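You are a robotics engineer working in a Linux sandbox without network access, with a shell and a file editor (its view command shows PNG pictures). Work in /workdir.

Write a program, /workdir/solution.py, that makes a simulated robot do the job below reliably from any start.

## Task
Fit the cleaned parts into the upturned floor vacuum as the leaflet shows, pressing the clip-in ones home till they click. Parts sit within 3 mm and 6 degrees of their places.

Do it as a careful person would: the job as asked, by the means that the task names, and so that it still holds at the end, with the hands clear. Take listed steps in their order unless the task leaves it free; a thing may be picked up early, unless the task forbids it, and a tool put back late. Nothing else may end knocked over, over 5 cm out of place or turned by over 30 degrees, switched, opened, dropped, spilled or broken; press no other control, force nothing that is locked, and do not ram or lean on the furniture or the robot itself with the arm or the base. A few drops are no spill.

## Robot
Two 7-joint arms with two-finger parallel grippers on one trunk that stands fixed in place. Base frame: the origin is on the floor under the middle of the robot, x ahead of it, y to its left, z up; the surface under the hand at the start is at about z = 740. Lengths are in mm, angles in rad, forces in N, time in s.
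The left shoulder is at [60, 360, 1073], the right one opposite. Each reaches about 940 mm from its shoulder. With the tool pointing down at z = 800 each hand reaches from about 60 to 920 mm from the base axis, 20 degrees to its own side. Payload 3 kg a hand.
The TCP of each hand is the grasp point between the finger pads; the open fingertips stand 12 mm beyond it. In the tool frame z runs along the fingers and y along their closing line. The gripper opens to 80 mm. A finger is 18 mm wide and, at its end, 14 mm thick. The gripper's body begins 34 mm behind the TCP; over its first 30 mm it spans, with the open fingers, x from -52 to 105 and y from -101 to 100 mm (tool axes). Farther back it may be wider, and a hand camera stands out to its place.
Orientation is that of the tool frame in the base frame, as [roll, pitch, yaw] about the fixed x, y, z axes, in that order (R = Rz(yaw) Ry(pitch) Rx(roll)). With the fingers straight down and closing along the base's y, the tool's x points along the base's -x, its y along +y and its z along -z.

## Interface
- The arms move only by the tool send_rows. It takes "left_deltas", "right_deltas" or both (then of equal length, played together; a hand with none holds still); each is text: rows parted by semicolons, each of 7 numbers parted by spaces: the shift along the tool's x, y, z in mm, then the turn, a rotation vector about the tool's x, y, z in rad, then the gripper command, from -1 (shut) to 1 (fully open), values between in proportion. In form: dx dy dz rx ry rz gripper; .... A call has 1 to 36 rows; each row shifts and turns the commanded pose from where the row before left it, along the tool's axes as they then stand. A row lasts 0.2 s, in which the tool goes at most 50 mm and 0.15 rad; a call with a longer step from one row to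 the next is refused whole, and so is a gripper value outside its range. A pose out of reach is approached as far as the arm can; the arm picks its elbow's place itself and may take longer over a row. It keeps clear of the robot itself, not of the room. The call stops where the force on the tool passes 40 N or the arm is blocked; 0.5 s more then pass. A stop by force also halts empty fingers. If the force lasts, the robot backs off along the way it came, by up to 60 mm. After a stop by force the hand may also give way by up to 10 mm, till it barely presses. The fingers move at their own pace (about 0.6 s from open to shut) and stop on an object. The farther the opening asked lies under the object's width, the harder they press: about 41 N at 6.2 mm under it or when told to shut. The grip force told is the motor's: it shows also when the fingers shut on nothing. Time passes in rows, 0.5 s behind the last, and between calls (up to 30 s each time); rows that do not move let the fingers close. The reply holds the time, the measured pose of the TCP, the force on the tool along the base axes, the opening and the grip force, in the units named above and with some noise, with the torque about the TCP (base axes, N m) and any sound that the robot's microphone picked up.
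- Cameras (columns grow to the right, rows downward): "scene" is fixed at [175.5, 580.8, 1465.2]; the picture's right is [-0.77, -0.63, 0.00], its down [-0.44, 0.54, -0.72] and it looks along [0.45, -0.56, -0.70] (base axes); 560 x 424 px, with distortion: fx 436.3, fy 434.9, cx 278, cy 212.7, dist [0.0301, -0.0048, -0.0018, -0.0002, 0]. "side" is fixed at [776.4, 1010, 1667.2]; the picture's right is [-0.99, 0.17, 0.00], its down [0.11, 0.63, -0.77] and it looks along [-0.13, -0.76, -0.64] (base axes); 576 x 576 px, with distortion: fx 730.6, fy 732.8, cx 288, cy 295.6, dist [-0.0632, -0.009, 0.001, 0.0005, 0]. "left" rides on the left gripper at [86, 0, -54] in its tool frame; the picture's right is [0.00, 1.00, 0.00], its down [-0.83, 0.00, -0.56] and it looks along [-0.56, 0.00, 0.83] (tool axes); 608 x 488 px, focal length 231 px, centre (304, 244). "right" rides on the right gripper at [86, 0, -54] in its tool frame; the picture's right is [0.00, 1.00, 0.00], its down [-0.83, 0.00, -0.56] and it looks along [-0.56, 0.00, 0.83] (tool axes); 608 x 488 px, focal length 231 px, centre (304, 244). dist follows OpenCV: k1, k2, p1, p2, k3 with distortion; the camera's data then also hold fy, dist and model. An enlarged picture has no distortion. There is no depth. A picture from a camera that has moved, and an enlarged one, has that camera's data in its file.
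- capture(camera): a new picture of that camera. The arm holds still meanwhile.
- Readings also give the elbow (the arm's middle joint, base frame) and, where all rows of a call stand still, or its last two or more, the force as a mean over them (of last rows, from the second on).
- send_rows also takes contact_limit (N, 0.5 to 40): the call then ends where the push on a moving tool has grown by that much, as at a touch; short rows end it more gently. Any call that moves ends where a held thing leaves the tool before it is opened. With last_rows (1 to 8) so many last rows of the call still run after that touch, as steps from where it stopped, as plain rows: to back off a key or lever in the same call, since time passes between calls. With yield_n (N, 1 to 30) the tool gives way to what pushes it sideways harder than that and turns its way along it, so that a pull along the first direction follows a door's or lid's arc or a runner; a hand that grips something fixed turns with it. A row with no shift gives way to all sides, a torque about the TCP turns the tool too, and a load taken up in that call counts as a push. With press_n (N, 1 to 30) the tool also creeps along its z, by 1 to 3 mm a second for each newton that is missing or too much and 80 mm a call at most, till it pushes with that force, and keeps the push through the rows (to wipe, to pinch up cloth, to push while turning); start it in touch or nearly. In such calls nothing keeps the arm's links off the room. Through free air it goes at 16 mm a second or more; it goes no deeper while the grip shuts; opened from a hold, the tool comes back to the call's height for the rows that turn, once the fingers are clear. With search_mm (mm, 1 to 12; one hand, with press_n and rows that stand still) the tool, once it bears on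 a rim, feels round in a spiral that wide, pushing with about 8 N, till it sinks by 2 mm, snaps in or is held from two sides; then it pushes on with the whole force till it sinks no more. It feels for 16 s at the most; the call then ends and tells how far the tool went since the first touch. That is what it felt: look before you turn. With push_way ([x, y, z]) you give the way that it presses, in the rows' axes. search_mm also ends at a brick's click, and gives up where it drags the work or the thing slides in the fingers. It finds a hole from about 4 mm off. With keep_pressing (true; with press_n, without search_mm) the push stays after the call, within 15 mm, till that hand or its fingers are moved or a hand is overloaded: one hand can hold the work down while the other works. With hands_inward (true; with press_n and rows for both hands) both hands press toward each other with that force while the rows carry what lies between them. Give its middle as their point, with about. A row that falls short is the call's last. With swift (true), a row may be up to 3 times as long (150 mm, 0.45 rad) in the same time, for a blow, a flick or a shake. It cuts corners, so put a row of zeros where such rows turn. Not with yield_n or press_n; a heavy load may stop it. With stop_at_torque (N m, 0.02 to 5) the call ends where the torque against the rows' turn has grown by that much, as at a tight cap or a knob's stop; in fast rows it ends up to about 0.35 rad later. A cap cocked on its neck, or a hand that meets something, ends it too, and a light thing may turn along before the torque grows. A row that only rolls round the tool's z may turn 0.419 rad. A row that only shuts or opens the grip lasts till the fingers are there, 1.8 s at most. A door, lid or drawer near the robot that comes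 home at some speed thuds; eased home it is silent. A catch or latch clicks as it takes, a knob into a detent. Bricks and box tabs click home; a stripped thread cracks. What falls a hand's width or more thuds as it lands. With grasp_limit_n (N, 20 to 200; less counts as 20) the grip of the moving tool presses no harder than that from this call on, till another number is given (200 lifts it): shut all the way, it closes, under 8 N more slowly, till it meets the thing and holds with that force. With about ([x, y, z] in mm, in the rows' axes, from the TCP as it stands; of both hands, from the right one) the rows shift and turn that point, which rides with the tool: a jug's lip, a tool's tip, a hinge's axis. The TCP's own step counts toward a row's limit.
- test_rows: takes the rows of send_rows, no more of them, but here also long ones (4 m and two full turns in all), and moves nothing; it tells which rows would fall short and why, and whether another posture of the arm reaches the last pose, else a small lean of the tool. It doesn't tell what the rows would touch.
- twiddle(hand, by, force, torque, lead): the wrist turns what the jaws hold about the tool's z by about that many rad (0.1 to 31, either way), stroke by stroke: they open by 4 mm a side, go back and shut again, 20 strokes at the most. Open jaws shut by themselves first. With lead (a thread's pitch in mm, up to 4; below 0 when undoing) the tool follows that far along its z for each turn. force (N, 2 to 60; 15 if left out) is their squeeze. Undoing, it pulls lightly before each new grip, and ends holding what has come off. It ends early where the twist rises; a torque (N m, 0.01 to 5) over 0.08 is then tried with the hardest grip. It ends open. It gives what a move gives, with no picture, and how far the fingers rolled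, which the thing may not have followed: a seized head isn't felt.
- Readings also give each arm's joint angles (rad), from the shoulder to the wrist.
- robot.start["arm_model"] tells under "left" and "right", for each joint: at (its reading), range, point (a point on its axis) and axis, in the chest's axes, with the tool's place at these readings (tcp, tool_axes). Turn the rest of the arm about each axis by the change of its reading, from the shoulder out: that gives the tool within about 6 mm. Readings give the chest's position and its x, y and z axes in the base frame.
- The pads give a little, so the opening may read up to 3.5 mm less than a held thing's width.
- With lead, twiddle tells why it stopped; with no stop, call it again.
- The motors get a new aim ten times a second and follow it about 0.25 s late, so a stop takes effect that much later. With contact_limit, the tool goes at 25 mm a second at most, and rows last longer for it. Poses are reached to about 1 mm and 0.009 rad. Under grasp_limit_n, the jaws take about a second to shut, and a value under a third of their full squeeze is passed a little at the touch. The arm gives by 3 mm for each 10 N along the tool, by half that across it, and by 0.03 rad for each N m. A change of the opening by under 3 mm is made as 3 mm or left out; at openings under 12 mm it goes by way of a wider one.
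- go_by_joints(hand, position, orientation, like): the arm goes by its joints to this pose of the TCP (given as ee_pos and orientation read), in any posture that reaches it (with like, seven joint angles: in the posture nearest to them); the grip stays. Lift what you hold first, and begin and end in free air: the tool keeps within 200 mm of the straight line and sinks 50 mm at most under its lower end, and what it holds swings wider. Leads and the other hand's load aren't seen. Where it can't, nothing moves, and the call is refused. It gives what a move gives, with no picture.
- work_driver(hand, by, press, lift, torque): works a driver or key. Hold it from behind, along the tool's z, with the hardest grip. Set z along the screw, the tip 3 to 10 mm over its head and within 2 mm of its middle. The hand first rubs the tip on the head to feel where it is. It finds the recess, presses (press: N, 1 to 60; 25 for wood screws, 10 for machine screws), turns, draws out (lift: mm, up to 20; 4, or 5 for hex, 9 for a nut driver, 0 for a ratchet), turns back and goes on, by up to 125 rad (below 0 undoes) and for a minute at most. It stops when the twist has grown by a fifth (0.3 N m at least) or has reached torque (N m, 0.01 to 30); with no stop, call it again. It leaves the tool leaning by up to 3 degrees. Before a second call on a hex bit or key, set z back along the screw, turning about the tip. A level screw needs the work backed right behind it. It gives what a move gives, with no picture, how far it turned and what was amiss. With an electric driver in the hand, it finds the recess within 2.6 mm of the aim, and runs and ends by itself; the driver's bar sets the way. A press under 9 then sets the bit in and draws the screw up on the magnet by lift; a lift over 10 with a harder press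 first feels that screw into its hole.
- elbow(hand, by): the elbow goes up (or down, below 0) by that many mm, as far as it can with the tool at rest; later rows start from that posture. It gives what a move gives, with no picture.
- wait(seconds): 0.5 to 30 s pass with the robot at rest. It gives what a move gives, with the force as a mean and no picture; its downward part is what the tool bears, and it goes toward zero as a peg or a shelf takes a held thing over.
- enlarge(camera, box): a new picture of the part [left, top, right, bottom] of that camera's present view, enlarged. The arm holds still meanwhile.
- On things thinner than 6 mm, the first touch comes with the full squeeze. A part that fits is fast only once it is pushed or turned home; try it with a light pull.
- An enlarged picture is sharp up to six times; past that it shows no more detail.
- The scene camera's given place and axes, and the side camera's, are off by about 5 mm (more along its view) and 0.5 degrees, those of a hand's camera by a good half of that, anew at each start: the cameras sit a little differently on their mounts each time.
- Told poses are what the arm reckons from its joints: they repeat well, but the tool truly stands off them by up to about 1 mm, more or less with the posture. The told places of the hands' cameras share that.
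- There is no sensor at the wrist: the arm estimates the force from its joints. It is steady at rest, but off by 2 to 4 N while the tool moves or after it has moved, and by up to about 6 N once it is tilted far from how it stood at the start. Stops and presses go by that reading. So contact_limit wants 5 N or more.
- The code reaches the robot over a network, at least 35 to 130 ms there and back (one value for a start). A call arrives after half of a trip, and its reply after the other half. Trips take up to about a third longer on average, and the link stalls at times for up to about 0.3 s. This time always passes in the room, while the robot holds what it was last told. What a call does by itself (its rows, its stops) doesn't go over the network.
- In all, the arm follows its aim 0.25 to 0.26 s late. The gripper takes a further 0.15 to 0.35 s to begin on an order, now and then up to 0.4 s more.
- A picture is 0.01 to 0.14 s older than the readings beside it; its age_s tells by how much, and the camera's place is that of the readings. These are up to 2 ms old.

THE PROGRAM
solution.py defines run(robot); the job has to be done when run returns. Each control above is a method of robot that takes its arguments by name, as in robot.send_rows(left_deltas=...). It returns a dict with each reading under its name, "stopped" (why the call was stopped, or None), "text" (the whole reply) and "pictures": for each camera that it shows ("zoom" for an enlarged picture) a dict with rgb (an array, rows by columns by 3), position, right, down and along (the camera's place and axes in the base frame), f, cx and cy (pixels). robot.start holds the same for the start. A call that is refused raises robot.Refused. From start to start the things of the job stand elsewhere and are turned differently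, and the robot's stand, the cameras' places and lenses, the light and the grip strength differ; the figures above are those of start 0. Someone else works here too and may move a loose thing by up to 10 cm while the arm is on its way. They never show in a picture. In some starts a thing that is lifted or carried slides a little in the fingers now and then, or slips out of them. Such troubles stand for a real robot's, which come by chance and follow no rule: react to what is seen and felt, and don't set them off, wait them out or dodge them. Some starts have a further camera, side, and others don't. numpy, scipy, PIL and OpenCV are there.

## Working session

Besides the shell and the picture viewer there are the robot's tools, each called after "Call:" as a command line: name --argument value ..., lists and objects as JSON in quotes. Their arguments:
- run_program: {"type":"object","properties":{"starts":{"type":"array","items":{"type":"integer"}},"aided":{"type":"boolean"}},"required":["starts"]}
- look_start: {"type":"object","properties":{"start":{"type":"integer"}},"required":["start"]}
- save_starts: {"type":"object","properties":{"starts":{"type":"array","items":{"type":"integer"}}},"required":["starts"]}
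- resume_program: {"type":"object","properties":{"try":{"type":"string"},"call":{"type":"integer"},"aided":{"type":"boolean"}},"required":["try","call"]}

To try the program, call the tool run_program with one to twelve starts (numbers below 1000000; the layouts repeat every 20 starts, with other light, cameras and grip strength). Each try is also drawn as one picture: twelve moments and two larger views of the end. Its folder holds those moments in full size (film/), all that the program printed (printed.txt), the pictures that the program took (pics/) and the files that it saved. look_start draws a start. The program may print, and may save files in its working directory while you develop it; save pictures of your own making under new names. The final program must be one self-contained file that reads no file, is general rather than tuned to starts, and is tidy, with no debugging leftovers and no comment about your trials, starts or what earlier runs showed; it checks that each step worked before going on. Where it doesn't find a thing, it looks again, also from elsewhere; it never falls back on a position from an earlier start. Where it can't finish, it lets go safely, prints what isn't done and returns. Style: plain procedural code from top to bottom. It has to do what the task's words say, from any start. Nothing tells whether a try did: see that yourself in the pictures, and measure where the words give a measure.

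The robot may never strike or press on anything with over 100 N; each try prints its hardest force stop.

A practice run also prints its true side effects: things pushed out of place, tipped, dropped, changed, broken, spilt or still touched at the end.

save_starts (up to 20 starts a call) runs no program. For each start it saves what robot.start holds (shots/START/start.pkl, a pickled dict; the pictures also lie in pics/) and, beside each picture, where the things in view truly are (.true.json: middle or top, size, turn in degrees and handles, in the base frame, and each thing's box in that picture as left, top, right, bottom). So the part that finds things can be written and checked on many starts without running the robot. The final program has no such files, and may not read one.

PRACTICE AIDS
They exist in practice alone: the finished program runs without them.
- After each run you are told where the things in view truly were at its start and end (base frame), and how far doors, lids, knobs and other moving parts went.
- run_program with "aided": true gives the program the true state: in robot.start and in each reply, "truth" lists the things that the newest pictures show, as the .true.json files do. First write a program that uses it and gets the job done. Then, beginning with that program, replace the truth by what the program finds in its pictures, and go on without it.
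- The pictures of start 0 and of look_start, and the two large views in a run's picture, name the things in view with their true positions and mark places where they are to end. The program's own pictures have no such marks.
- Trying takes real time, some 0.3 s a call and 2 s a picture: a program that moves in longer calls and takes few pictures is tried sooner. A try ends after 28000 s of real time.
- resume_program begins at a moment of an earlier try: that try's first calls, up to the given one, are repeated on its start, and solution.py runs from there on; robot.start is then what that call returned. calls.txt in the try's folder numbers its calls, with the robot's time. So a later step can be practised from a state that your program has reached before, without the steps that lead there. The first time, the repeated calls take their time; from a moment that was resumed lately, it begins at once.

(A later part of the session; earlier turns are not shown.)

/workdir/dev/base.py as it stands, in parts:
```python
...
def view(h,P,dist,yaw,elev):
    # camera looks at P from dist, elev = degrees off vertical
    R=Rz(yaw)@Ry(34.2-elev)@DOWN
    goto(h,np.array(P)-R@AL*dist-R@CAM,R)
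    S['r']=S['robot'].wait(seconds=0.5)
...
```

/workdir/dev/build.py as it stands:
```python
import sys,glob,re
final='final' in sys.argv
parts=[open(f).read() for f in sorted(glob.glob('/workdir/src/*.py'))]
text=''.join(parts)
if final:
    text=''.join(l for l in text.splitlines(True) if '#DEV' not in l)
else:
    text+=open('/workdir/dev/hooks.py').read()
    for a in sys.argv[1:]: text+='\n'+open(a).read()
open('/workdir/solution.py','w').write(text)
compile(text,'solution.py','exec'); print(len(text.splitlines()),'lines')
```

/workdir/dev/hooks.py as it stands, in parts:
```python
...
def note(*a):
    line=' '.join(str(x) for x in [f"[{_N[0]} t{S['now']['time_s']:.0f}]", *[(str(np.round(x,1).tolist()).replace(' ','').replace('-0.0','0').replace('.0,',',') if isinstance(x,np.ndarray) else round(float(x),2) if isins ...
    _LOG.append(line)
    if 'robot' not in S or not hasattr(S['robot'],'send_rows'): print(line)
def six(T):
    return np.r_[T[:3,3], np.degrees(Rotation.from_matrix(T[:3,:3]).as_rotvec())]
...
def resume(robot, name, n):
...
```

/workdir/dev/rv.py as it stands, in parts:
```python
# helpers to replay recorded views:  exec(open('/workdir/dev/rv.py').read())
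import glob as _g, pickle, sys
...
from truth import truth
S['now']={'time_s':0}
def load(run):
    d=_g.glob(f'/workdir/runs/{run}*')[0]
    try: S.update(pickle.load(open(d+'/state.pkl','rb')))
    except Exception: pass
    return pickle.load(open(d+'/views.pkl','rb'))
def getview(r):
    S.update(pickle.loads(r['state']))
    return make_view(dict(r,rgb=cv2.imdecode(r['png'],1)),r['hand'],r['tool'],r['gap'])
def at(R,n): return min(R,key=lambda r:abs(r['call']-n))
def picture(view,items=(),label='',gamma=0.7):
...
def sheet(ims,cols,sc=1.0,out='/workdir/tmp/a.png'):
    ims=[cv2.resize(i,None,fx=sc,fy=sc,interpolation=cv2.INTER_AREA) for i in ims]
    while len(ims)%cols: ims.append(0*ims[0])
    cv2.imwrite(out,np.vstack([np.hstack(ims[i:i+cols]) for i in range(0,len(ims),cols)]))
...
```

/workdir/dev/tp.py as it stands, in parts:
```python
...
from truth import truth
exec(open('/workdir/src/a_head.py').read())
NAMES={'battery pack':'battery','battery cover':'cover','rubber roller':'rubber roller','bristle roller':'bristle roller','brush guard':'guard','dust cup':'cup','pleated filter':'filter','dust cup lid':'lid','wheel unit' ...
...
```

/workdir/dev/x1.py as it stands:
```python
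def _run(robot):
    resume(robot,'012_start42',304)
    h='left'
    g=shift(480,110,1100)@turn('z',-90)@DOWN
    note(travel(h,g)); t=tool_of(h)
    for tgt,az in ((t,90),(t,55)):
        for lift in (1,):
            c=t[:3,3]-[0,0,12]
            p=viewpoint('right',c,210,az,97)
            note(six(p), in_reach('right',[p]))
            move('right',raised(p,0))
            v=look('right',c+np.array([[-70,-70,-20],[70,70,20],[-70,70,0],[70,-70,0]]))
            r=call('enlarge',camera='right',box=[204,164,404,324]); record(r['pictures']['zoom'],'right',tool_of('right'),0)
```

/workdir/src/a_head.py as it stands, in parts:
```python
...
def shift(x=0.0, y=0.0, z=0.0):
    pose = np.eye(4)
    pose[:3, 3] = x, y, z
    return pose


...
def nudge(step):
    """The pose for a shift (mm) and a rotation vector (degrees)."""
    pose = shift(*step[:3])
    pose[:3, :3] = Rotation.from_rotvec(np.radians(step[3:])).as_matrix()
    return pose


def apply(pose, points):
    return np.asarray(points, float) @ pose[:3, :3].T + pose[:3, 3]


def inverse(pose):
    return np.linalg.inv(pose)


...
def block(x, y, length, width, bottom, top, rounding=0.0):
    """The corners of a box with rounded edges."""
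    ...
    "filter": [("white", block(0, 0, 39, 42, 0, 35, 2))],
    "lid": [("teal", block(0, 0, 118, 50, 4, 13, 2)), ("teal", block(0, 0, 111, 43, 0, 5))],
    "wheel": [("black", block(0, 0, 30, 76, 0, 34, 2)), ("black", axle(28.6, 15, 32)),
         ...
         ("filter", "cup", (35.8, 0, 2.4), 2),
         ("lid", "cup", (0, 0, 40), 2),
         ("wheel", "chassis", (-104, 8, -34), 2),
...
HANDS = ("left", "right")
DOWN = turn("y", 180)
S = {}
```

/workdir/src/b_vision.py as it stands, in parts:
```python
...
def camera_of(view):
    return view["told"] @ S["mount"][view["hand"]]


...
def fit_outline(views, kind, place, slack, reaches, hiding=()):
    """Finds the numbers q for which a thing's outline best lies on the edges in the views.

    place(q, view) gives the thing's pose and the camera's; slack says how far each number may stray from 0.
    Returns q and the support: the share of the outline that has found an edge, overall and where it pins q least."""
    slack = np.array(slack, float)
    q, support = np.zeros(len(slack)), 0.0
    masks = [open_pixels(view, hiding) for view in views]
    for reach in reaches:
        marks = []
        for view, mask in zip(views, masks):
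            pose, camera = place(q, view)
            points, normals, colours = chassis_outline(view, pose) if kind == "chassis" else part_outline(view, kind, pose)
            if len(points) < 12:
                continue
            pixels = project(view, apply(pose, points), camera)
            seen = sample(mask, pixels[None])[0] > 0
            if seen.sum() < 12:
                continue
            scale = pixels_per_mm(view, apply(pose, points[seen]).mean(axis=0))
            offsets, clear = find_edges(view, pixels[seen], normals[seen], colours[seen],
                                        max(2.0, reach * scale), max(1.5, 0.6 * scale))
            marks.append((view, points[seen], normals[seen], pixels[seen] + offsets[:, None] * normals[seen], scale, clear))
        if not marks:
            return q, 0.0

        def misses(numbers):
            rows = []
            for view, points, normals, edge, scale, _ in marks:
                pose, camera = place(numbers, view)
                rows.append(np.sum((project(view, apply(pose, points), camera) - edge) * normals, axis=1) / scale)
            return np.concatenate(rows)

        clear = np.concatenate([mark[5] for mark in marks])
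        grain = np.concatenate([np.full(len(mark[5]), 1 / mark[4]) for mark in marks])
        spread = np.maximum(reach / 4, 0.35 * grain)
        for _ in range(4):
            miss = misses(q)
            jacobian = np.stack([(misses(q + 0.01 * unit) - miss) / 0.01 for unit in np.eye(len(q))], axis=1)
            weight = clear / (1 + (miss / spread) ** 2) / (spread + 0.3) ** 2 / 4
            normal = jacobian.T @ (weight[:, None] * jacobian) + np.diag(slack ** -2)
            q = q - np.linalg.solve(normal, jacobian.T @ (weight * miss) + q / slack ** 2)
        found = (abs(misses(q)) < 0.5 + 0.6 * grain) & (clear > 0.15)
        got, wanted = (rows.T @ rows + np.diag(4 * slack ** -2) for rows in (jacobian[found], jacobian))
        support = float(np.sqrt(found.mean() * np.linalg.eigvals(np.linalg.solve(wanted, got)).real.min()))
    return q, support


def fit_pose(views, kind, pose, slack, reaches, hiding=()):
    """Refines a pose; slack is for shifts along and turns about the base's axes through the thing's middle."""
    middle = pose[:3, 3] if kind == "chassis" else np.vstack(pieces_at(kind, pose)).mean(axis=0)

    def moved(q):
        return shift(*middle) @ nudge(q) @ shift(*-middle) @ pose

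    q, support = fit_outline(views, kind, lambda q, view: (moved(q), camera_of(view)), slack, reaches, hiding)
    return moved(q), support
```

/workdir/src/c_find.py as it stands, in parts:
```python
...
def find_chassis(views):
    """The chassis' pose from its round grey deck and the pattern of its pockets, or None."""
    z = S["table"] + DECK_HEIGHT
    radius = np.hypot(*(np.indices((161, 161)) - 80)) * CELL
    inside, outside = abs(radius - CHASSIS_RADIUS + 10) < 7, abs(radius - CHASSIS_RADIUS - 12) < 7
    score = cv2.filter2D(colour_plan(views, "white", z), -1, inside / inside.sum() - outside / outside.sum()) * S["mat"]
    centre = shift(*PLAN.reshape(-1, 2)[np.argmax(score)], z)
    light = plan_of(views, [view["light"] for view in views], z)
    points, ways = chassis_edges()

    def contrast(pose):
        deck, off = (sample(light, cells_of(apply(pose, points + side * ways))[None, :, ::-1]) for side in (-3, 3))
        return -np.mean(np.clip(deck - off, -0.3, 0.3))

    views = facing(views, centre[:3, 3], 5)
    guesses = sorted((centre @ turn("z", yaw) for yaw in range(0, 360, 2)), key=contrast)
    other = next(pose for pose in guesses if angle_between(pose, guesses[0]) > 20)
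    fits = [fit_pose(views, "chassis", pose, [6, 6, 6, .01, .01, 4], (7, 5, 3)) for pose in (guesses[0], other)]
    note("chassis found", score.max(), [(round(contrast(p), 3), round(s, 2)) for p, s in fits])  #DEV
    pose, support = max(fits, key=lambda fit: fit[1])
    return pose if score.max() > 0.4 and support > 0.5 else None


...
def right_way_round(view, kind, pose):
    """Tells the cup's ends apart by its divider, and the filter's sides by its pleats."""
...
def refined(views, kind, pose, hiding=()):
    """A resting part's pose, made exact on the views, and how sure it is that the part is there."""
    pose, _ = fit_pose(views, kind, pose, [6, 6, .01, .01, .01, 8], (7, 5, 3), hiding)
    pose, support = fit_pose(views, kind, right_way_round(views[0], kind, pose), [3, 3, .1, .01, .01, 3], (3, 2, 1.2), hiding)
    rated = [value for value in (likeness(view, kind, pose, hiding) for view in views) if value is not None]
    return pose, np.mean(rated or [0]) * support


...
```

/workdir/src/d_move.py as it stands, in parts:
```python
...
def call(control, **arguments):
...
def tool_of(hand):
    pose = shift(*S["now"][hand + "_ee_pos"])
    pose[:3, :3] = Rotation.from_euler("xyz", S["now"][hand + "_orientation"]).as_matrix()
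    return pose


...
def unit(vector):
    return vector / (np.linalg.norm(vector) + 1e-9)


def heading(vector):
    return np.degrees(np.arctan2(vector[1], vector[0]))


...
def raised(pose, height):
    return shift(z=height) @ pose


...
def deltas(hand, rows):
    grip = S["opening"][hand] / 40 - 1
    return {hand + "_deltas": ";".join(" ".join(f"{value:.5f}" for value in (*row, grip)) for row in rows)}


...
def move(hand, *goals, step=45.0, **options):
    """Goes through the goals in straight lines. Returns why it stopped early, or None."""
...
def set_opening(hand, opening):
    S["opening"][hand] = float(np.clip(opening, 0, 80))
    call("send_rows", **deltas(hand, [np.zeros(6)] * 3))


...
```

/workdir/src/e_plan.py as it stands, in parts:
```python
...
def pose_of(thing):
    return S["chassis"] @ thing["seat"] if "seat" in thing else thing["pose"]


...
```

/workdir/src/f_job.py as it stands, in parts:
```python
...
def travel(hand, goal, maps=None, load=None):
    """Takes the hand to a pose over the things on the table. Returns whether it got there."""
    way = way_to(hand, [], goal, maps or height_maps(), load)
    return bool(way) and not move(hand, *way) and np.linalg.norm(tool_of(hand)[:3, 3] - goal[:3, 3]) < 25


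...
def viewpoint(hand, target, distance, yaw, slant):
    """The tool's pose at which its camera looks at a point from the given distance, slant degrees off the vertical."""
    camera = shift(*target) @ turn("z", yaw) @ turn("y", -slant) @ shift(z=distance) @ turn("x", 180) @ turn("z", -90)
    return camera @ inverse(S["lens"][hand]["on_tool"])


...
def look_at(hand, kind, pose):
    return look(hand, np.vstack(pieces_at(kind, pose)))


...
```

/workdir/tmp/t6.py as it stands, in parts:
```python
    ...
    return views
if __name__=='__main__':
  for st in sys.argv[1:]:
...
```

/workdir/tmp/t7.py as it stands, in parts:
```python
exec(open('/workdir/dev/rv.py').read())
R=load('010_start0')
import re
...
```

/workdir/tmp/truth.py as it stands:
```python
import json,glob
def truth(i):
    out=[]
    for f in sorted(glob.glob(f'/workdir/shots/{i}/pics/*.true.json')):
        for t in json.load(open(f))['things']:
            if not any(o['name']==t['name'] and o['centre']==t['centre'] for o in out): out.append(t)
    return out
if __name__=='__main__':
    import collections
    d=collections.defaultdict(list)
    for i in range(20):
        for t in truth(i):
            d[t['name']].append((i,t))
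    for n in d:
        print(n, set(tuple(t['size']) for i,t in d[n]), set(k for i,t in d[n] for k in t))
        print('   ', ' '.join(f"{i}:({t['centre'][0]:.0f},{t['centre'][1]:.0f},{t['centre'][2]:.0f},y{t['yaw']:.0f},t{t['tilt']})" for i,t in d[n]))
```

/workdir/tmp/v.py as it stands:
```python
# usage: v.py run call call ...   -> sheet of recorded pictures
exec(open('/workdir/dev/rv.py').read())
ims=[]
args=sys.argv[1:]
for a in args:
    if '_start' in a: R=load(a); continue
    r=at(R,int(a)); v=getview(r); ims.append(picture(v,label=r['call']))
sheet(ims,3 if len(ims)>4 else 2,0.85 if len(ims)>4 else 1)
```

View /workdir/tmp/a.png

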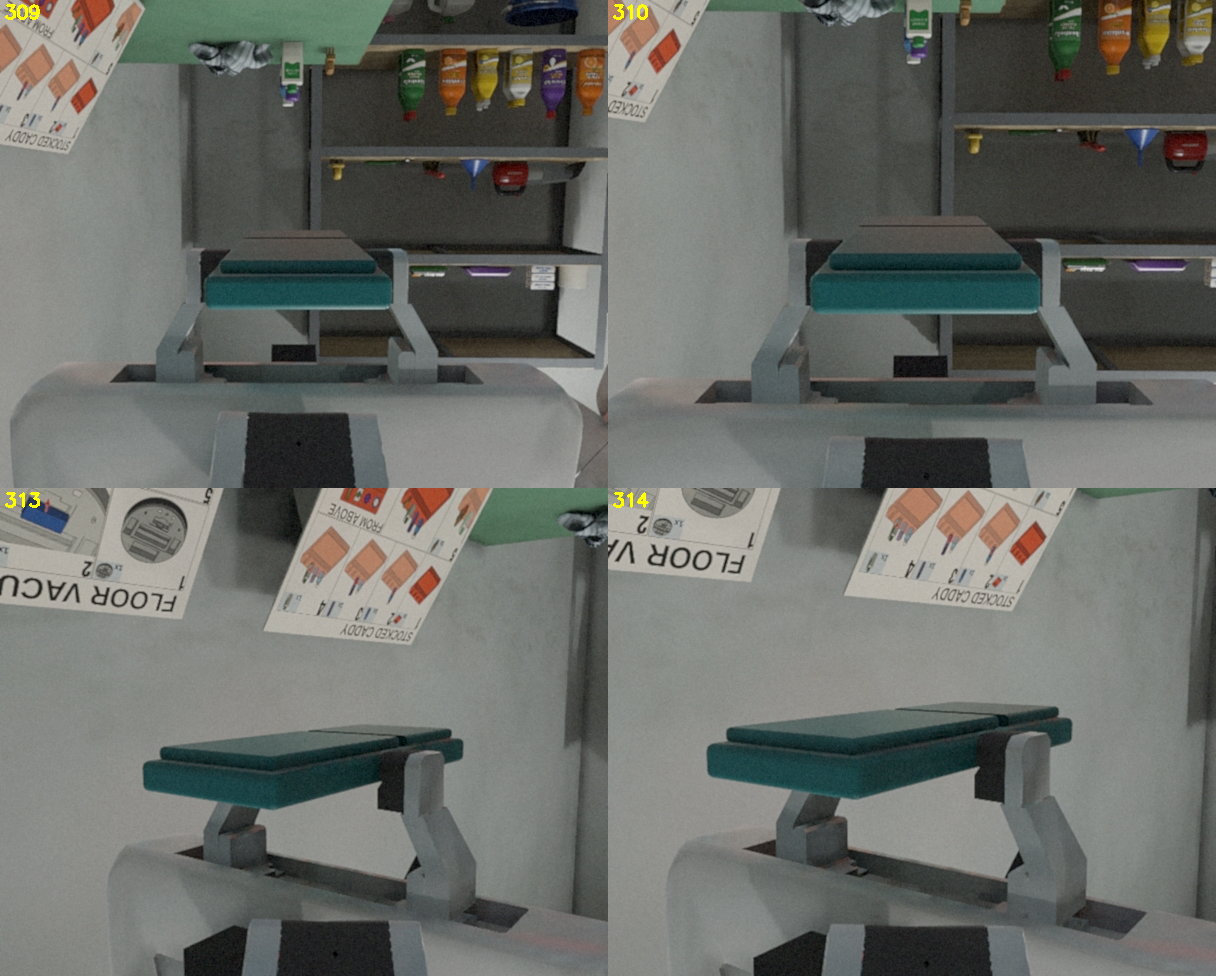

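```bash
cd /workdir
python3 tmp/v.py 012_start41 80 84 139 143 012_start58 83 87 112 116 012_start42 150 154 270 274
```

```text
(no output)
```

View /workdir/tmp/a.png

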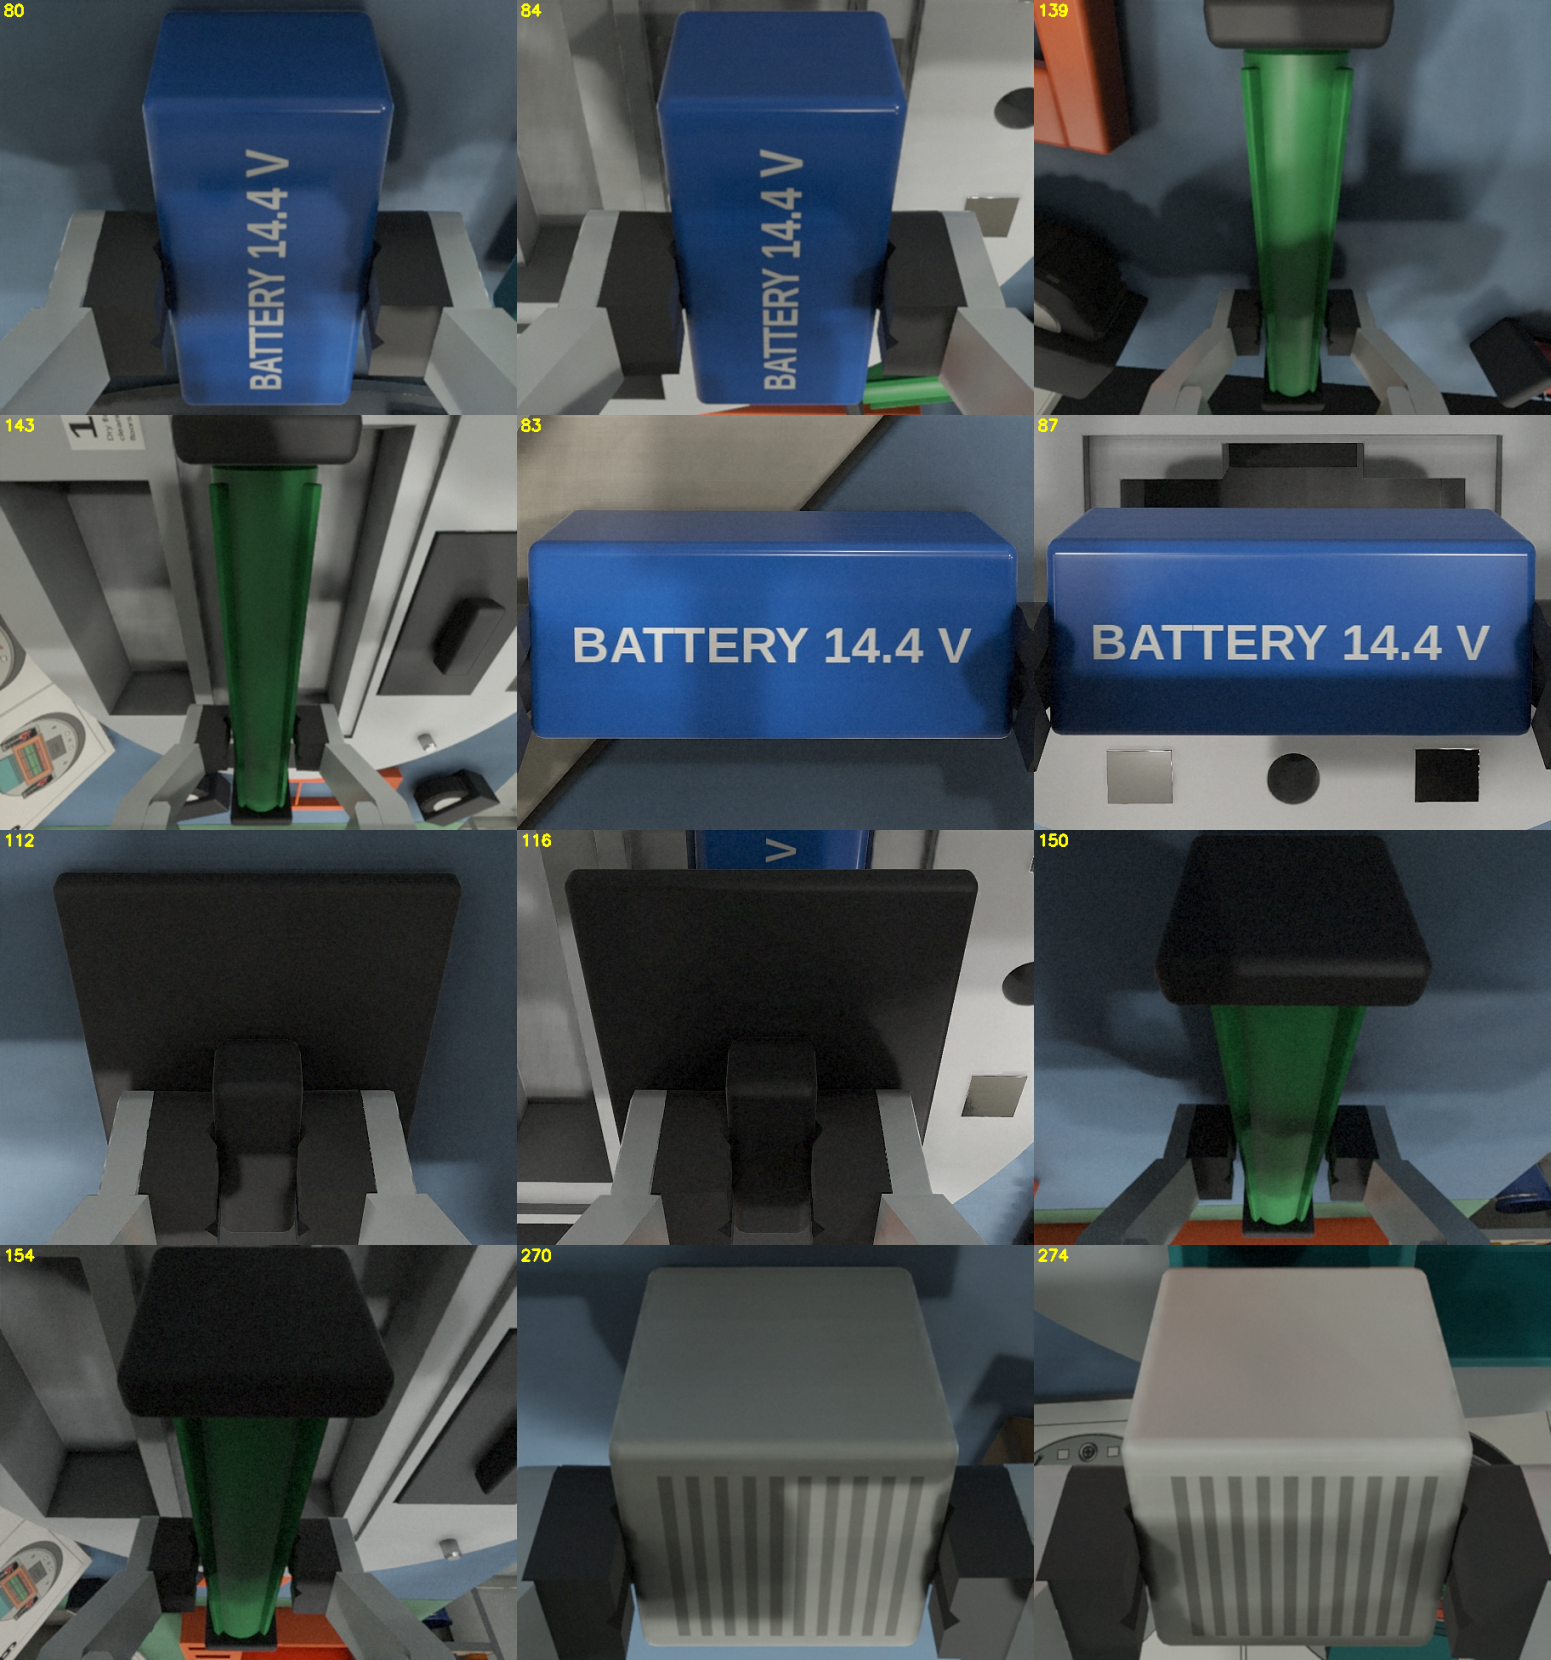

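```bash
cd /workdir && cat > dev/x1.py <<'E'
def _run(robot):
    resume(robot,'012_start41',186)
    h='right'
    th=[t for t in S['things'] if t['kind']=='bristle roller'][0]; th['seat']=shift(0,-8.25,-27)
    p=pose_of(th); t0=tool_of(h)
    set_opening(h,60)
    for yaw in (0,-90):
        travel(h,viewpoint(h,p[:3,3]+[0,0,27],170,heading(p[:3,1])+yaw+90,15)); look_at(h,'guard',p)
    set_opening(h,0)
    for x in (69.5,-69.5,0):
        tool=shift(*apply(p,[x,0,40])); tool[:3,:3]=t0[:3,:3]
        travel(h,raised(tool,45)); move(h,raised(tool,25)); move(h,raised(tool,0),contact_limit=8)
        note('touch',x,tool_of(h)[:3,3]-tool[:3,3])
        for f in (10,20):
            call("send_rows", **deltas(h, [np.zeros(6)] * 8), press_n=f); note(f,tool_of(h)[:3,3]-tool[:3,3])
        move(h,raised(tool,45))
E
python3 dev/build.py dev/x1.py
```

```text
1392 lines
```

Call:
resume_program --try "012_start41" --call 186

```text
start 41: the program ran to its end; ended at 299 s after 29 calls; force stops 0; side effects: none; picture: runs/014_start41/film.png
truly, at the start (base frame, mm): floor vacuum chassis middle [522.0, 166.0, 773.0], turned -91.0 degrees; bristle roller middle [315.0, 171.0, 754.0], turned -97.0 degrees; rubber roller middle [362.0, 347.0, 754.0], turned -169.0 degrees; battery pack middle [539.0, -31.0, 750.0], turned -87.0 degrees; dust cup middle [371.0, -77.0, 762.0], turned -91.0 degrees; pleated filter middle [305.0, -166.0, 757.0], turned 174.0 degrees; brush guard middle [478.0, 440.0, 746.0], turned 178.0 degrees; wheel unit middle [631.0, 422.0, 755.0], turned -67.0 degrees; wheel unit middle [337.0, 438.0, 755.0], turned -30.0 degrees; battery cover middle [543.0, -215.0, 747.0], turned -95.0 degrees; ball caster middle [292.0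, -81.0, 752.0], turned 113.0 degrees; corner brush middle [632.0, -32.0, 748.0], turned -62.0 degrees; corner brush middle [719.0, -188.0, 748.0], turned 123.0 degrees; dust cup lid middle [463.0, -61.0, 746.0], turned -96.0 degrees; caster stand middle [449.0, -205.0, 749.0], turned -90.0 degrees; red label bottle middle [529.0, -350.0, 800.0], turned -90.0 degrees
truly, at the end (base frame, mm): floor vacuum chassis middle [522.0, 166.0, 773.0], turned -91.0 degrees; bristle roller middle [513.0, 167.0, 785.0], turned -91.0 degrees; rubber roller middle [547.0, 166.0, 785.0], turned 89.0 degrees; battery pack middle [459.0, 168.0, 784.0], turned -91.0 degrees; dust cup middle [371.0, -77.0, 762.0], turned -91.0 degrees; pleated filter middle [305.0, -166.0, 757.0], turned 174.0 degrees; brush guard middle [478.0, 440.0, 746.0], turned 178.0 degrees; wheel unit middle [631.0, 422.0, 755.0], turned -67.0 degrees; wheel unit middle [337.0, 438.0, 755.0], turned -30.0 degrees; battery cover middle [458.0, 167.0, 802.0], turned -91.0 degrees; ball caster middle [292.0, -81.0, 752.0], turned 113.0 degrees; corner brush middle [632.0, -32.0, 748.0], turned -62.0 degrees; corner brush middle [719.0, -188.0, 748.0], turned 123.0 degrees; dust cup lid middle [463.0, -61.0, 746.0], turned -96.0 degrees; leaflet middle [793.0, 140.0, 873.0], turned -90.0 degrees; caster stand middle [449.0, -205.0, 749.0], turned -90.0 degrees
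calls 215 t 299 real 159 surveys 1 {}
```

```bash
cd /workdir && cut -c1-200 runs/014_start41/log.txt; python3 tmp/v.py 014_start41 190 193; cat > dev/x1.py <<'E'
def _run(robot):
    resume(robot,'012_start58',127)
    h='right'; t0=tool_of(h)
    def F(): return np.array(S['now'].get(h+'_mean force',S['now'][h+'_ft_force']))
    call("send_rows", **deltas(h, [np.zeros(6)] * 8), press_n=20); note('20',F(),tool_of(h)[:3,3]-t0[:3,3]); f=np.array(S['now'][h+'_ft_force'])
    call('wait',seconds=1); note('after',F(),tool_of(h)[:3,3]-t0[:3,3])
    for k in (0.3,0.5,0.8):
        move(h,raised(t0,8)); move(h,t0,contact_limit=8)
        way=unit(np.r_[k*f[:2]/f[2],-1]); w=inverse(tool_of(h))[:3,:3]@way
        call("send_rows", **deltas(h, [np.zeros(6)] * 10), press_n=30,push_way=[float(x) for x in w]); note(k,np.array(S['now'][h+'_ft_force']),tool_of(h)[:3,3]-t0[:3,3])
    way=unit(np.r_[0.5*f[:2]/f[2],-1])
    for step,depth in ((3,24),(8,24),(16,16),(20,20)):
        move(h,raised(t0,8)); move(h,t0,contact_limit=8)
        move(h,shift(*(way*(depth-0.01)))@tool_of(h),step=step); note('push',step,np.array(S['now'][h+'_ft_force']),tool_of(h)[:3,3]-t0[:3,3])
    move(h,raised(t0,60))
E
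python3 dev/build.py dev/x1.py
```

```text
[198 t274]     {'contact_limit': 8} stopped in row 2 (right hand): TOUCH {} p [510.6,97.9,812.2] F [-0.4,-0.4,0.2] gap 0.0
[198 t274] touch 69.5 [-0.6,0.3,0.7]
[199 t276] 10 [-0.1,0.3,0.3]
[200 t278] 20 [-0.1,0.4,0.2]
[205 t284]     {'contact_limit': 8} stopped in row 1 (right hand): TOUCH {} p [514.1,236.5,823.8] F [0.1,-1.2,0.8] gap 0.0
[205 t284] touch -69.5 [0.2,-0.1,12.2]
[206 t286] 10 [0.1,0.1,-0.2]
[207 t288] 20 [0.1,0.2,-0.2]
[212 t294] touch 0 [-0.3,0.4,-0.3]
[213 t296] 10 [0.2,0.3,-1.5]
[214 t298] 20 [0.5,0.5,-1.6]
[215 t299] real seconds 159.44
1391 lines
```

Call:
resume_program --try "012_start58" --call 127

```text
start 58: the program ran to its end; ended at 216 s after 24 calls; force stops 4, the hardest at 40 N; side effects: none; picture: runs/015_start58/film.png
truly, at the start (base frame, mm): floor vacuum chassis middle [589.0, 140.0, 773.0], turned -90.0 degrees; bristle roller middle [407.0, 375.0, 754.0], turned -94.0 degrees; rubber roller middle [494.0, 391.0, 754.0], turned -103.0 degrees; battery pack middle [627.0, -274.0, 751.0], turned 131.0 degrees; dust cup middle [408.0, -38.0, 762.0], turned -88.0 degrees; pleated filter middle [528.0, -138.0, 757.0], turned -27.0 degrees; brush guard middle [623.0, 385.0, 746.0], turned -95.0 degrees; wheel unit middle [737.0, 458.0, 755.0], turned 103.0 degrees; wheel unit middle [759.0, 156.0, 755.0], turned -2.0 degrees; battery cover middle [630.0, -167.0, 747.0], turned 5.0 degrees; ball caster middle [479.0, -44.0, 752.0], turned -175.0 degrees; corner brush middle [715.0, -73.0, 748.0], turned -79.0 degrees; corner brush middle [861.0, -170.0, 748.0], turned 138.0 degrees; dust cup lid middle [447.0, -218.0, 746.0], turned 97.0 degrees; red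 label bottle middle [629.0, -350.0, 800.0], turned -90.0 degrees; trigger head middle [527.0, -345.0, 772.0], turned 0.0 degrees
truly, at the end (base frame, mm): floor vacuum chassis middle [589.0, 140.0, 773.0], turned -90.0 degrees; bristle roller middle [407.0, 375.0, 754.0], turned -94.0 degrees; rubber roller middle [494.0, 391.0, 754.0], turned -103.0 degrees; battery pack middle [525.0, 140.0, 784.0], turned -91.0 degrees; dust cup middle [408.0, -38.0, 762.0], turned -88.0 degrees; pleated filter middle [528.0, -138.0, 757.0], turned -27.0 degrees; brush guard middle [623.0, 385.0, 746.0], turned -95.0 degrees; wheel unit middle [737.0, 458.0, 755.0], turned 103.0 degrees; wheel unit middle [759.0, 156.0, 755.0], turned -2.0 degrees; battery cover middle [525.0, 140.0, 802.0], turned -89.0 degrees; ball caster middle [479.0, -44.0, 752.0], turned -175.0 degrees; corner brush middle [715.0, -73.0, 748.0], turned -79.0 degrees; corner brush middle [861.0, -170.0, 748.0], turned 138.0 degrees; dust cup lid middle [447.0, -218.0, 746.0], turned 97.0 degrees; leaflet middle [893.0, 140.0, 873.0], turned -90.0 degrees; caster stand middle [549.0, -205.0, 749.0], turned -90.0 degrees
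calls 151 t 216 real 107 surveys 1 {}
```

```bash
cd /workdir && cut -c1-250 runs/015_start58/log.txt
```

```text
[128 t187] 20 [-1.8,1.3,17.2] [0.4,2,-2.3]
[129 t188] after [-2.6,1.2,20.8] [0.4,2,-2.3]
[132 t193] 0.3 [-2.3,-1.8,31.4] [0.4,2.5,-2.5]
[135 t197] 0.5 [-2.8,-2.9,30.4] [-0.3,-0.3,-2.4]
[138 t202] 0.8 [-2.8,-4.4,30.3] [-0.2,0,-2.4]
[141 t206]     {} stopped in row 7 (right hand): the force on the tool passed its limit at 40 N (the readings are from after the stop) {'stops so far': '1, the hardest at 40 N'} p [527.1,140.9,823.2] F [0.1,1,4.7] gap 9.1
[141 t206] push 3 [0.1,1,4.7] [-0.6,0.5,-2.3]
[142 t207]     {}  {'stops so far': '1, the hardest at 40 N'} p [528.3,140.6,832.4] F [0.7,1.1,-0.1] gap 0.0
[143 t208]     {'contact_limit': 8}  {'stops so far': '1, the hardest at 40 N'} p [527.7,140,826.2] F [-0.1,0.7,-0.4] gap 0.0
[144 t209]     {} stopped in row 3 (right hand): the force on the tool passed its limit at 40 N (the readings are from after the stop) {'heard': 'snap', 'stops so far': '2, the hardest at 40 N'} p [527.7,141.3,822.3] F [-0.2,1.4,1.0] gap 0.0
[144 t209] push 8 [-0.2,1.4,1.0] [0,0.9,-3.2]
[145 t210]     {}  {'stops so far': '2, the hardest at 40 N'} p [528.7,140.3,834.0] F [1.9,1.9,0.7] gap 0.0
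[146 t211]     {'contact_limit': 8}  {'stops so far': '2, the hardest at 40 N'} p [527,139.9,825.4] F [2.1,2.5,0.0] gap 0.0
[147 t212]     {} stopped in row 2 (right hand): the force on the tool passed its limit at 40 N (the readings are from after the stop) {'stops so far': '3, the hardest at 40 N'} p [526.6,140.5,821.7] F [2.1,0.5,3.0] gap 0.0
[147 t212] push 16 [2.1,0.5,3.0] [-1.1,0.1,-3.8]
[148 t213]     {}  {'stops so far': '3, the hardest at 40 N'} p [527.6,140.8,832.7] F [1.8,0.1,1.1] gap 0.0
[149 t214]     {'contact_limit': 8}  {'stops so far': '3, the hardest at 40 N'} p [527.6,140.9,825.8] F [1.4,0.1,1.1] gap 0.0
[150 t215]     {} stopped in row 2 (right hand): the force on the tool passed its limit at 40 N (the readings are from after the stop) {'stops so far': '4, the hardest at 40 N'} p [527.6,140.5,821.7] F [0.4,0,5.3] gap 0.0
[150 t215] push 20 [0.4,0,5.3] [-0.1,0.1,-3.8]
[151 t216]     {}  {'stops so far': '4, the hardest at 40 N'} p [528,140.3,885.2] F [1.6,0.6,-0.6] gap 0.0
[151 t216] real seconds 106.81
```

View /workdir/tmp/a.png

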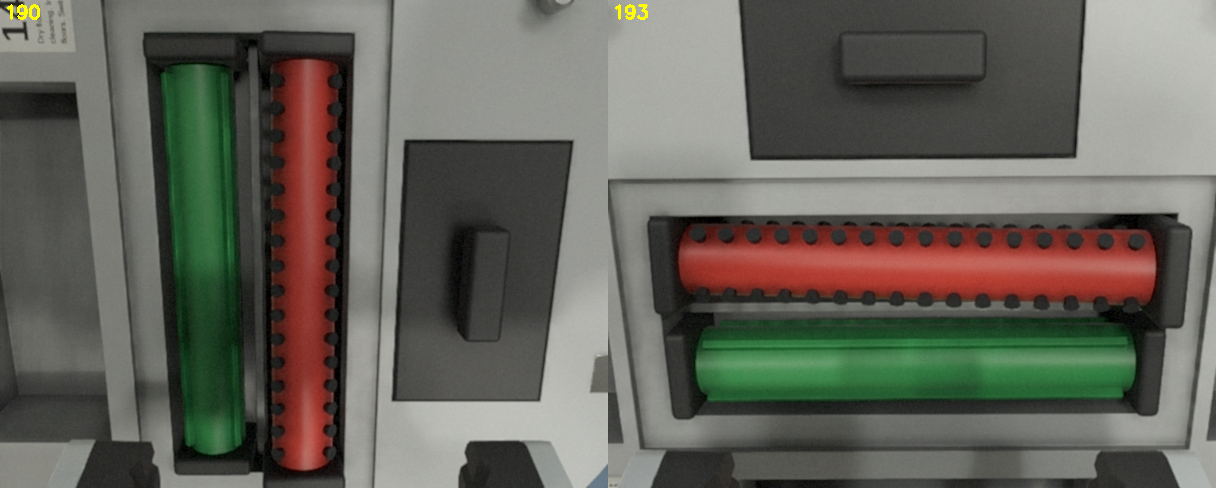

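```bash
cd /workdir && python3 - <<'E'
s=open('src/b_vision.py').read()
s=s.replace("""    Returns q and the support: the share of the outline that has found an edge, overall and where it pins q least.\"\"\"""",
"""    Returns q, the share of the outline that has found an edge, and that share in the direction of q where it is least.\"\"\"""")
s=s.replace("""    q, support = np.zeros(len(slack)), 0.0
""","""    q = np.zeros(len(slack))
""")
s=s.replace("return q, 0.0\n","return q, 0.0, 0.0\n")
a=s.index("        found = (abs(misses(q))"); b=s.index("def fit_pose")
s=s[:a]+"""    found = (abs(misses(q)) < 0.5 + 0.6 * grain) & (clear > 0.15)
    got, wanted = (rows.T @ rows + np.diag(4 * slack ** -2) for rows in (jacobian[found], jacobian))
    return q, float(found.mean()), float(np.linalg.eigvals(np.linalg.solve(wanted, got)).real.min())


"""+s[b:]
s=s.replace("""    q, support = fit_outline(views, kind, lambda q, view: (moved(q), camera_of(view)), slack, reaches, hiding)
    return moved(q), support""","""    q, *supports = fit_outline(views, kind, lambda q, view: (moved(q), camera_of(view)), slack, reaches, hiding)
    return moved(q), *supports""")
s=s.replace('''    return view["told"] @ S["mount"][view["hand"]]''','''    return S["offset"][view["hand"]] @ view["told"] @ S["mount"][view["hand"]]''')
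open('src/b_vision.py','w').write(s)
s=open('src/c_find.py').read()
s=s.replace("for p, s in fits])","for p, s, _ in fits])")
s=s.replace("pose, support = max(fits, key=lambda fit: fit[1])","pose, support, _ = max(fits, key=lambda fit: fit[1])")
s=s.replace("support > 0.5 else None","support > 0.45 else None")
s=s.replace("""    pose, _ = fit_pose(views, kind, pose, [6, 6, .01, .01, .01, 8], (7, 5, 3), hiding)
    pose, support = fit_pose(views, kind, right_way_round(views[0], kind, pose), [3, 3, .1, .01, .01, 3], (3, 2, 1.2), hiding)
""","""    pose = right_way_round(views[0], kind, fit_pose(views, kind, pose, [6, 6, .01, .01, .01, 8], (7, 5, 3), hiding)[0])
    pose, support, weakest = fit_pose(views, kind, pose, [3, 3, .1, .01, .01, 3], (3, 2, 1.2), hiding)
""")
s=s.replace("np.mean(rated or [0]) * support","np.mean(rated or [0]) * np.sqrt(support * weakest)")
open('src/c_find.py','w').write(s)
s=open('src/a_head.py').read()
s=s.replace('''[("teal", block(0, 0, 118, 50, 4, 13, 2)), ("teal", block(0, 0, 111, 43, 0, 5))]''','''[("teal", block(0, 0, 118, 50, 4.6, 13, 1.5)), ("teal", block(0, 0, 111, 43, 0, 5))]''')
s=s.replace('''("lid", "cup", (0, 0, 40), 2)''','''("lid", "cup", (0, 0, 39.2), 1)''')
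open('src/a_head.py','w').write(s)
s=open('dev/rv.py').read()
s=s.replace("S['now']={'time_s':0}","S['now']={'time_s':0}; S['offset']=dict.fromkeys(HANDS,np.eye(4))")
open('dev/rv.py','w').write(s)
E
cat > tmp/t8.py <<'E'
exec(open('/workdir/dev/rv.py').read())
import re,json
def cases(runs):
  for run in runs:
    R=load(run); f=f'/workdir/runs/{run}/log.txt'
    if run.startswith('010'): f=f'/workdir/runs/{run}/printed.txt'
    for l in open(f):
        l=l.replace(', ',',')
        m=re.match(r'\[(\d+) t\d+\] ===== ([a-z ]+) (left|right) (\[.*?\])',l)
        if m: kind=m[2]; g=nudge(np.array(json.loads(m[4]),float))@inverse(DOWN); first=True
        m=re.match(r'\[(\d+) t\d+\] gripped .*?(\[.*?\])',l)
        if m: off=json.loads(m[2]); held=inverse(g@shift(off[0],0,off[2])); n0=int(m[1])
        m=re.match(r'\[(\d+) t\d+\] held ',l)
        if m and first:
            first=False; yield run,kind,held,at(R,n0),at(R,int(m[1]))
if __name__=='__main__':
  ims=[]
  for run,kind,held,r0,r1 in cases(['010_start0','012_start41','012_start42','012_start58']):
    v=getview(r1)
    def fit(h,slack,reaches):
        q,s,w=fit_outline([v],kind,lambda q,view:(view['tool']@nudge(q)@h,camera_of(view)),slack,reaches); return nudge(q)@h,s,w
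    h0,s0,w0=fit(held,[.3,.3,.3,.3,.3,.3],(2,1.2)); h1,s1,w1=fit(held,[4,.4,4,.4,6,.4],(7,5,3,2,1.2))
    print(run[-2:],f"{kind:14s} tight {s0:.2f} {w0:.2f} wide {s1:.2f} {w1:.2f}",six(h1@inverse(held))[[0,2,4]].round(1))
    if kind in sys.argv or 'all' in sys.argv: ims.append(picture(v,[(kind,v['tool']@held,(0,0,255)),(kind,v['tool']@h1,(0,255,0))],run[-2:]))
  if ims: sheet(ims[:12],3,0.85)
E
python3 tmp/t8.py "rubber roller" "bristle roller" cover
```

```text
t0 battery        tight 0.77 0.67 wide 0.98 0.96 [ 1.  -1.3 -0.9]
t0 cover          tight 0.40 0.55 wide 0.83 0.21 [ 0.  -1.5  0.4]
t0 rubber roller  tight 0.51 0.42 wide 0.96 0.84 [ 2.  -2.2  1.9]
t0 bristle roller tight 0.53 0.53 wide 0.54 0.14 [-0.8  1.4  1.4]
t0 guard          tight 0.80 0.69 wide 0.79 0.49 [-0.  -0.2  0. ]
t0 cup            tight 0.84 0.74 wide 0.94 0.65 [-1.4  0.   0.8]
t0 filter         tight 0.19 0.42 wide 0.74 0.42 [ 2.6 -1.9  0.5]
t0 lid            tight 0.87 0.80 wide 0.92 0.78 [-0.4 -0.9 -0.2]
t0 wheel          tight 1.00 1.00 wide 1.00 1.00 [-0.5  0.7  1.7]
t0 wheel          tight 0.56 0.56 wide 0.59 0.14 [ 1.9 -1.  -0.7]
t0 wheel          tight 0.91 0.76 wide 1.00 1.00 [ 0.9 -0.3 -0.4]
t0 wheel          tight 0.96 0.94 wide 0.96 0.88 [0.2 0.8 1. ]
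t0 wheel          tight 0.08 0.35 wide 0.80 0.53 [-1.1 -0.9 -0.3]
t0 caster         tight 0.48 0.70 wide 0.50 0.57 [ 1.3 -0.4 -0.8]
t0 brush          tight 0.16 0.53 wide 0.67 0.56 [-2.7 -0.9 -1.6]
t0 brush          tight 0.39 0.59 wide 0.80 0.13 [-1.4 -0.1 -1.8]
41 battery        tight 0.26 0.36 wide 0.45 0.10 [ 0.8 -1.6 -0.7]
41 cover          tight 0.63 0.60 wide 0.98 0.96 [ 1.1 -1.9 -0.4]
41 rubber roller  tight 0.37 0.26 wide 0.60 0.37 [ 0.4 -3.9 -1.4]
41 bristle roller tight 0.31 0.41 wide 0.49 0.17 [-1.5 -0.3  1.1]
42 battery        tight 1.00 1.00 wide 1.00 1.00 [ 0.2 -0.7 -0.8]
42 cover          tight 0.30 0.46 wide 0.81 0.61 [ 1.5 -1.3 -0.3]
42 rubber roller  tight 0.34 0.25 wide 0.36 0.16 [ 1.3 -1.6  0.7]
42 bristle roller tight 0.43 0.47 wide 0.42 0.43 [ 0.1 -0.2 -0.1]
42 guard          tight 0.89 0.80 wide 0.89 0.72 [-0.   0.1 -0.1]
42 cup            tight 1.00 0.99 wide 1.00 1.00 [-0.1  0.4  0.2]
42 filter         tight 0.58 0.66 wide 0.58 0.36 [ 0.4 -0.8  0.4]
42 lid            tight 0.84 0.64 wide 0.87 0.59 [ 0.2  0.3 -0.5]
58 battery        tight 0.04 0.21 wide 0.90 0.61 [2.3 0.3 3.3]
58 cover          tight 0.07 0.39 wide 0.72 0.18 [-3.2  2.1 -0.2]
```

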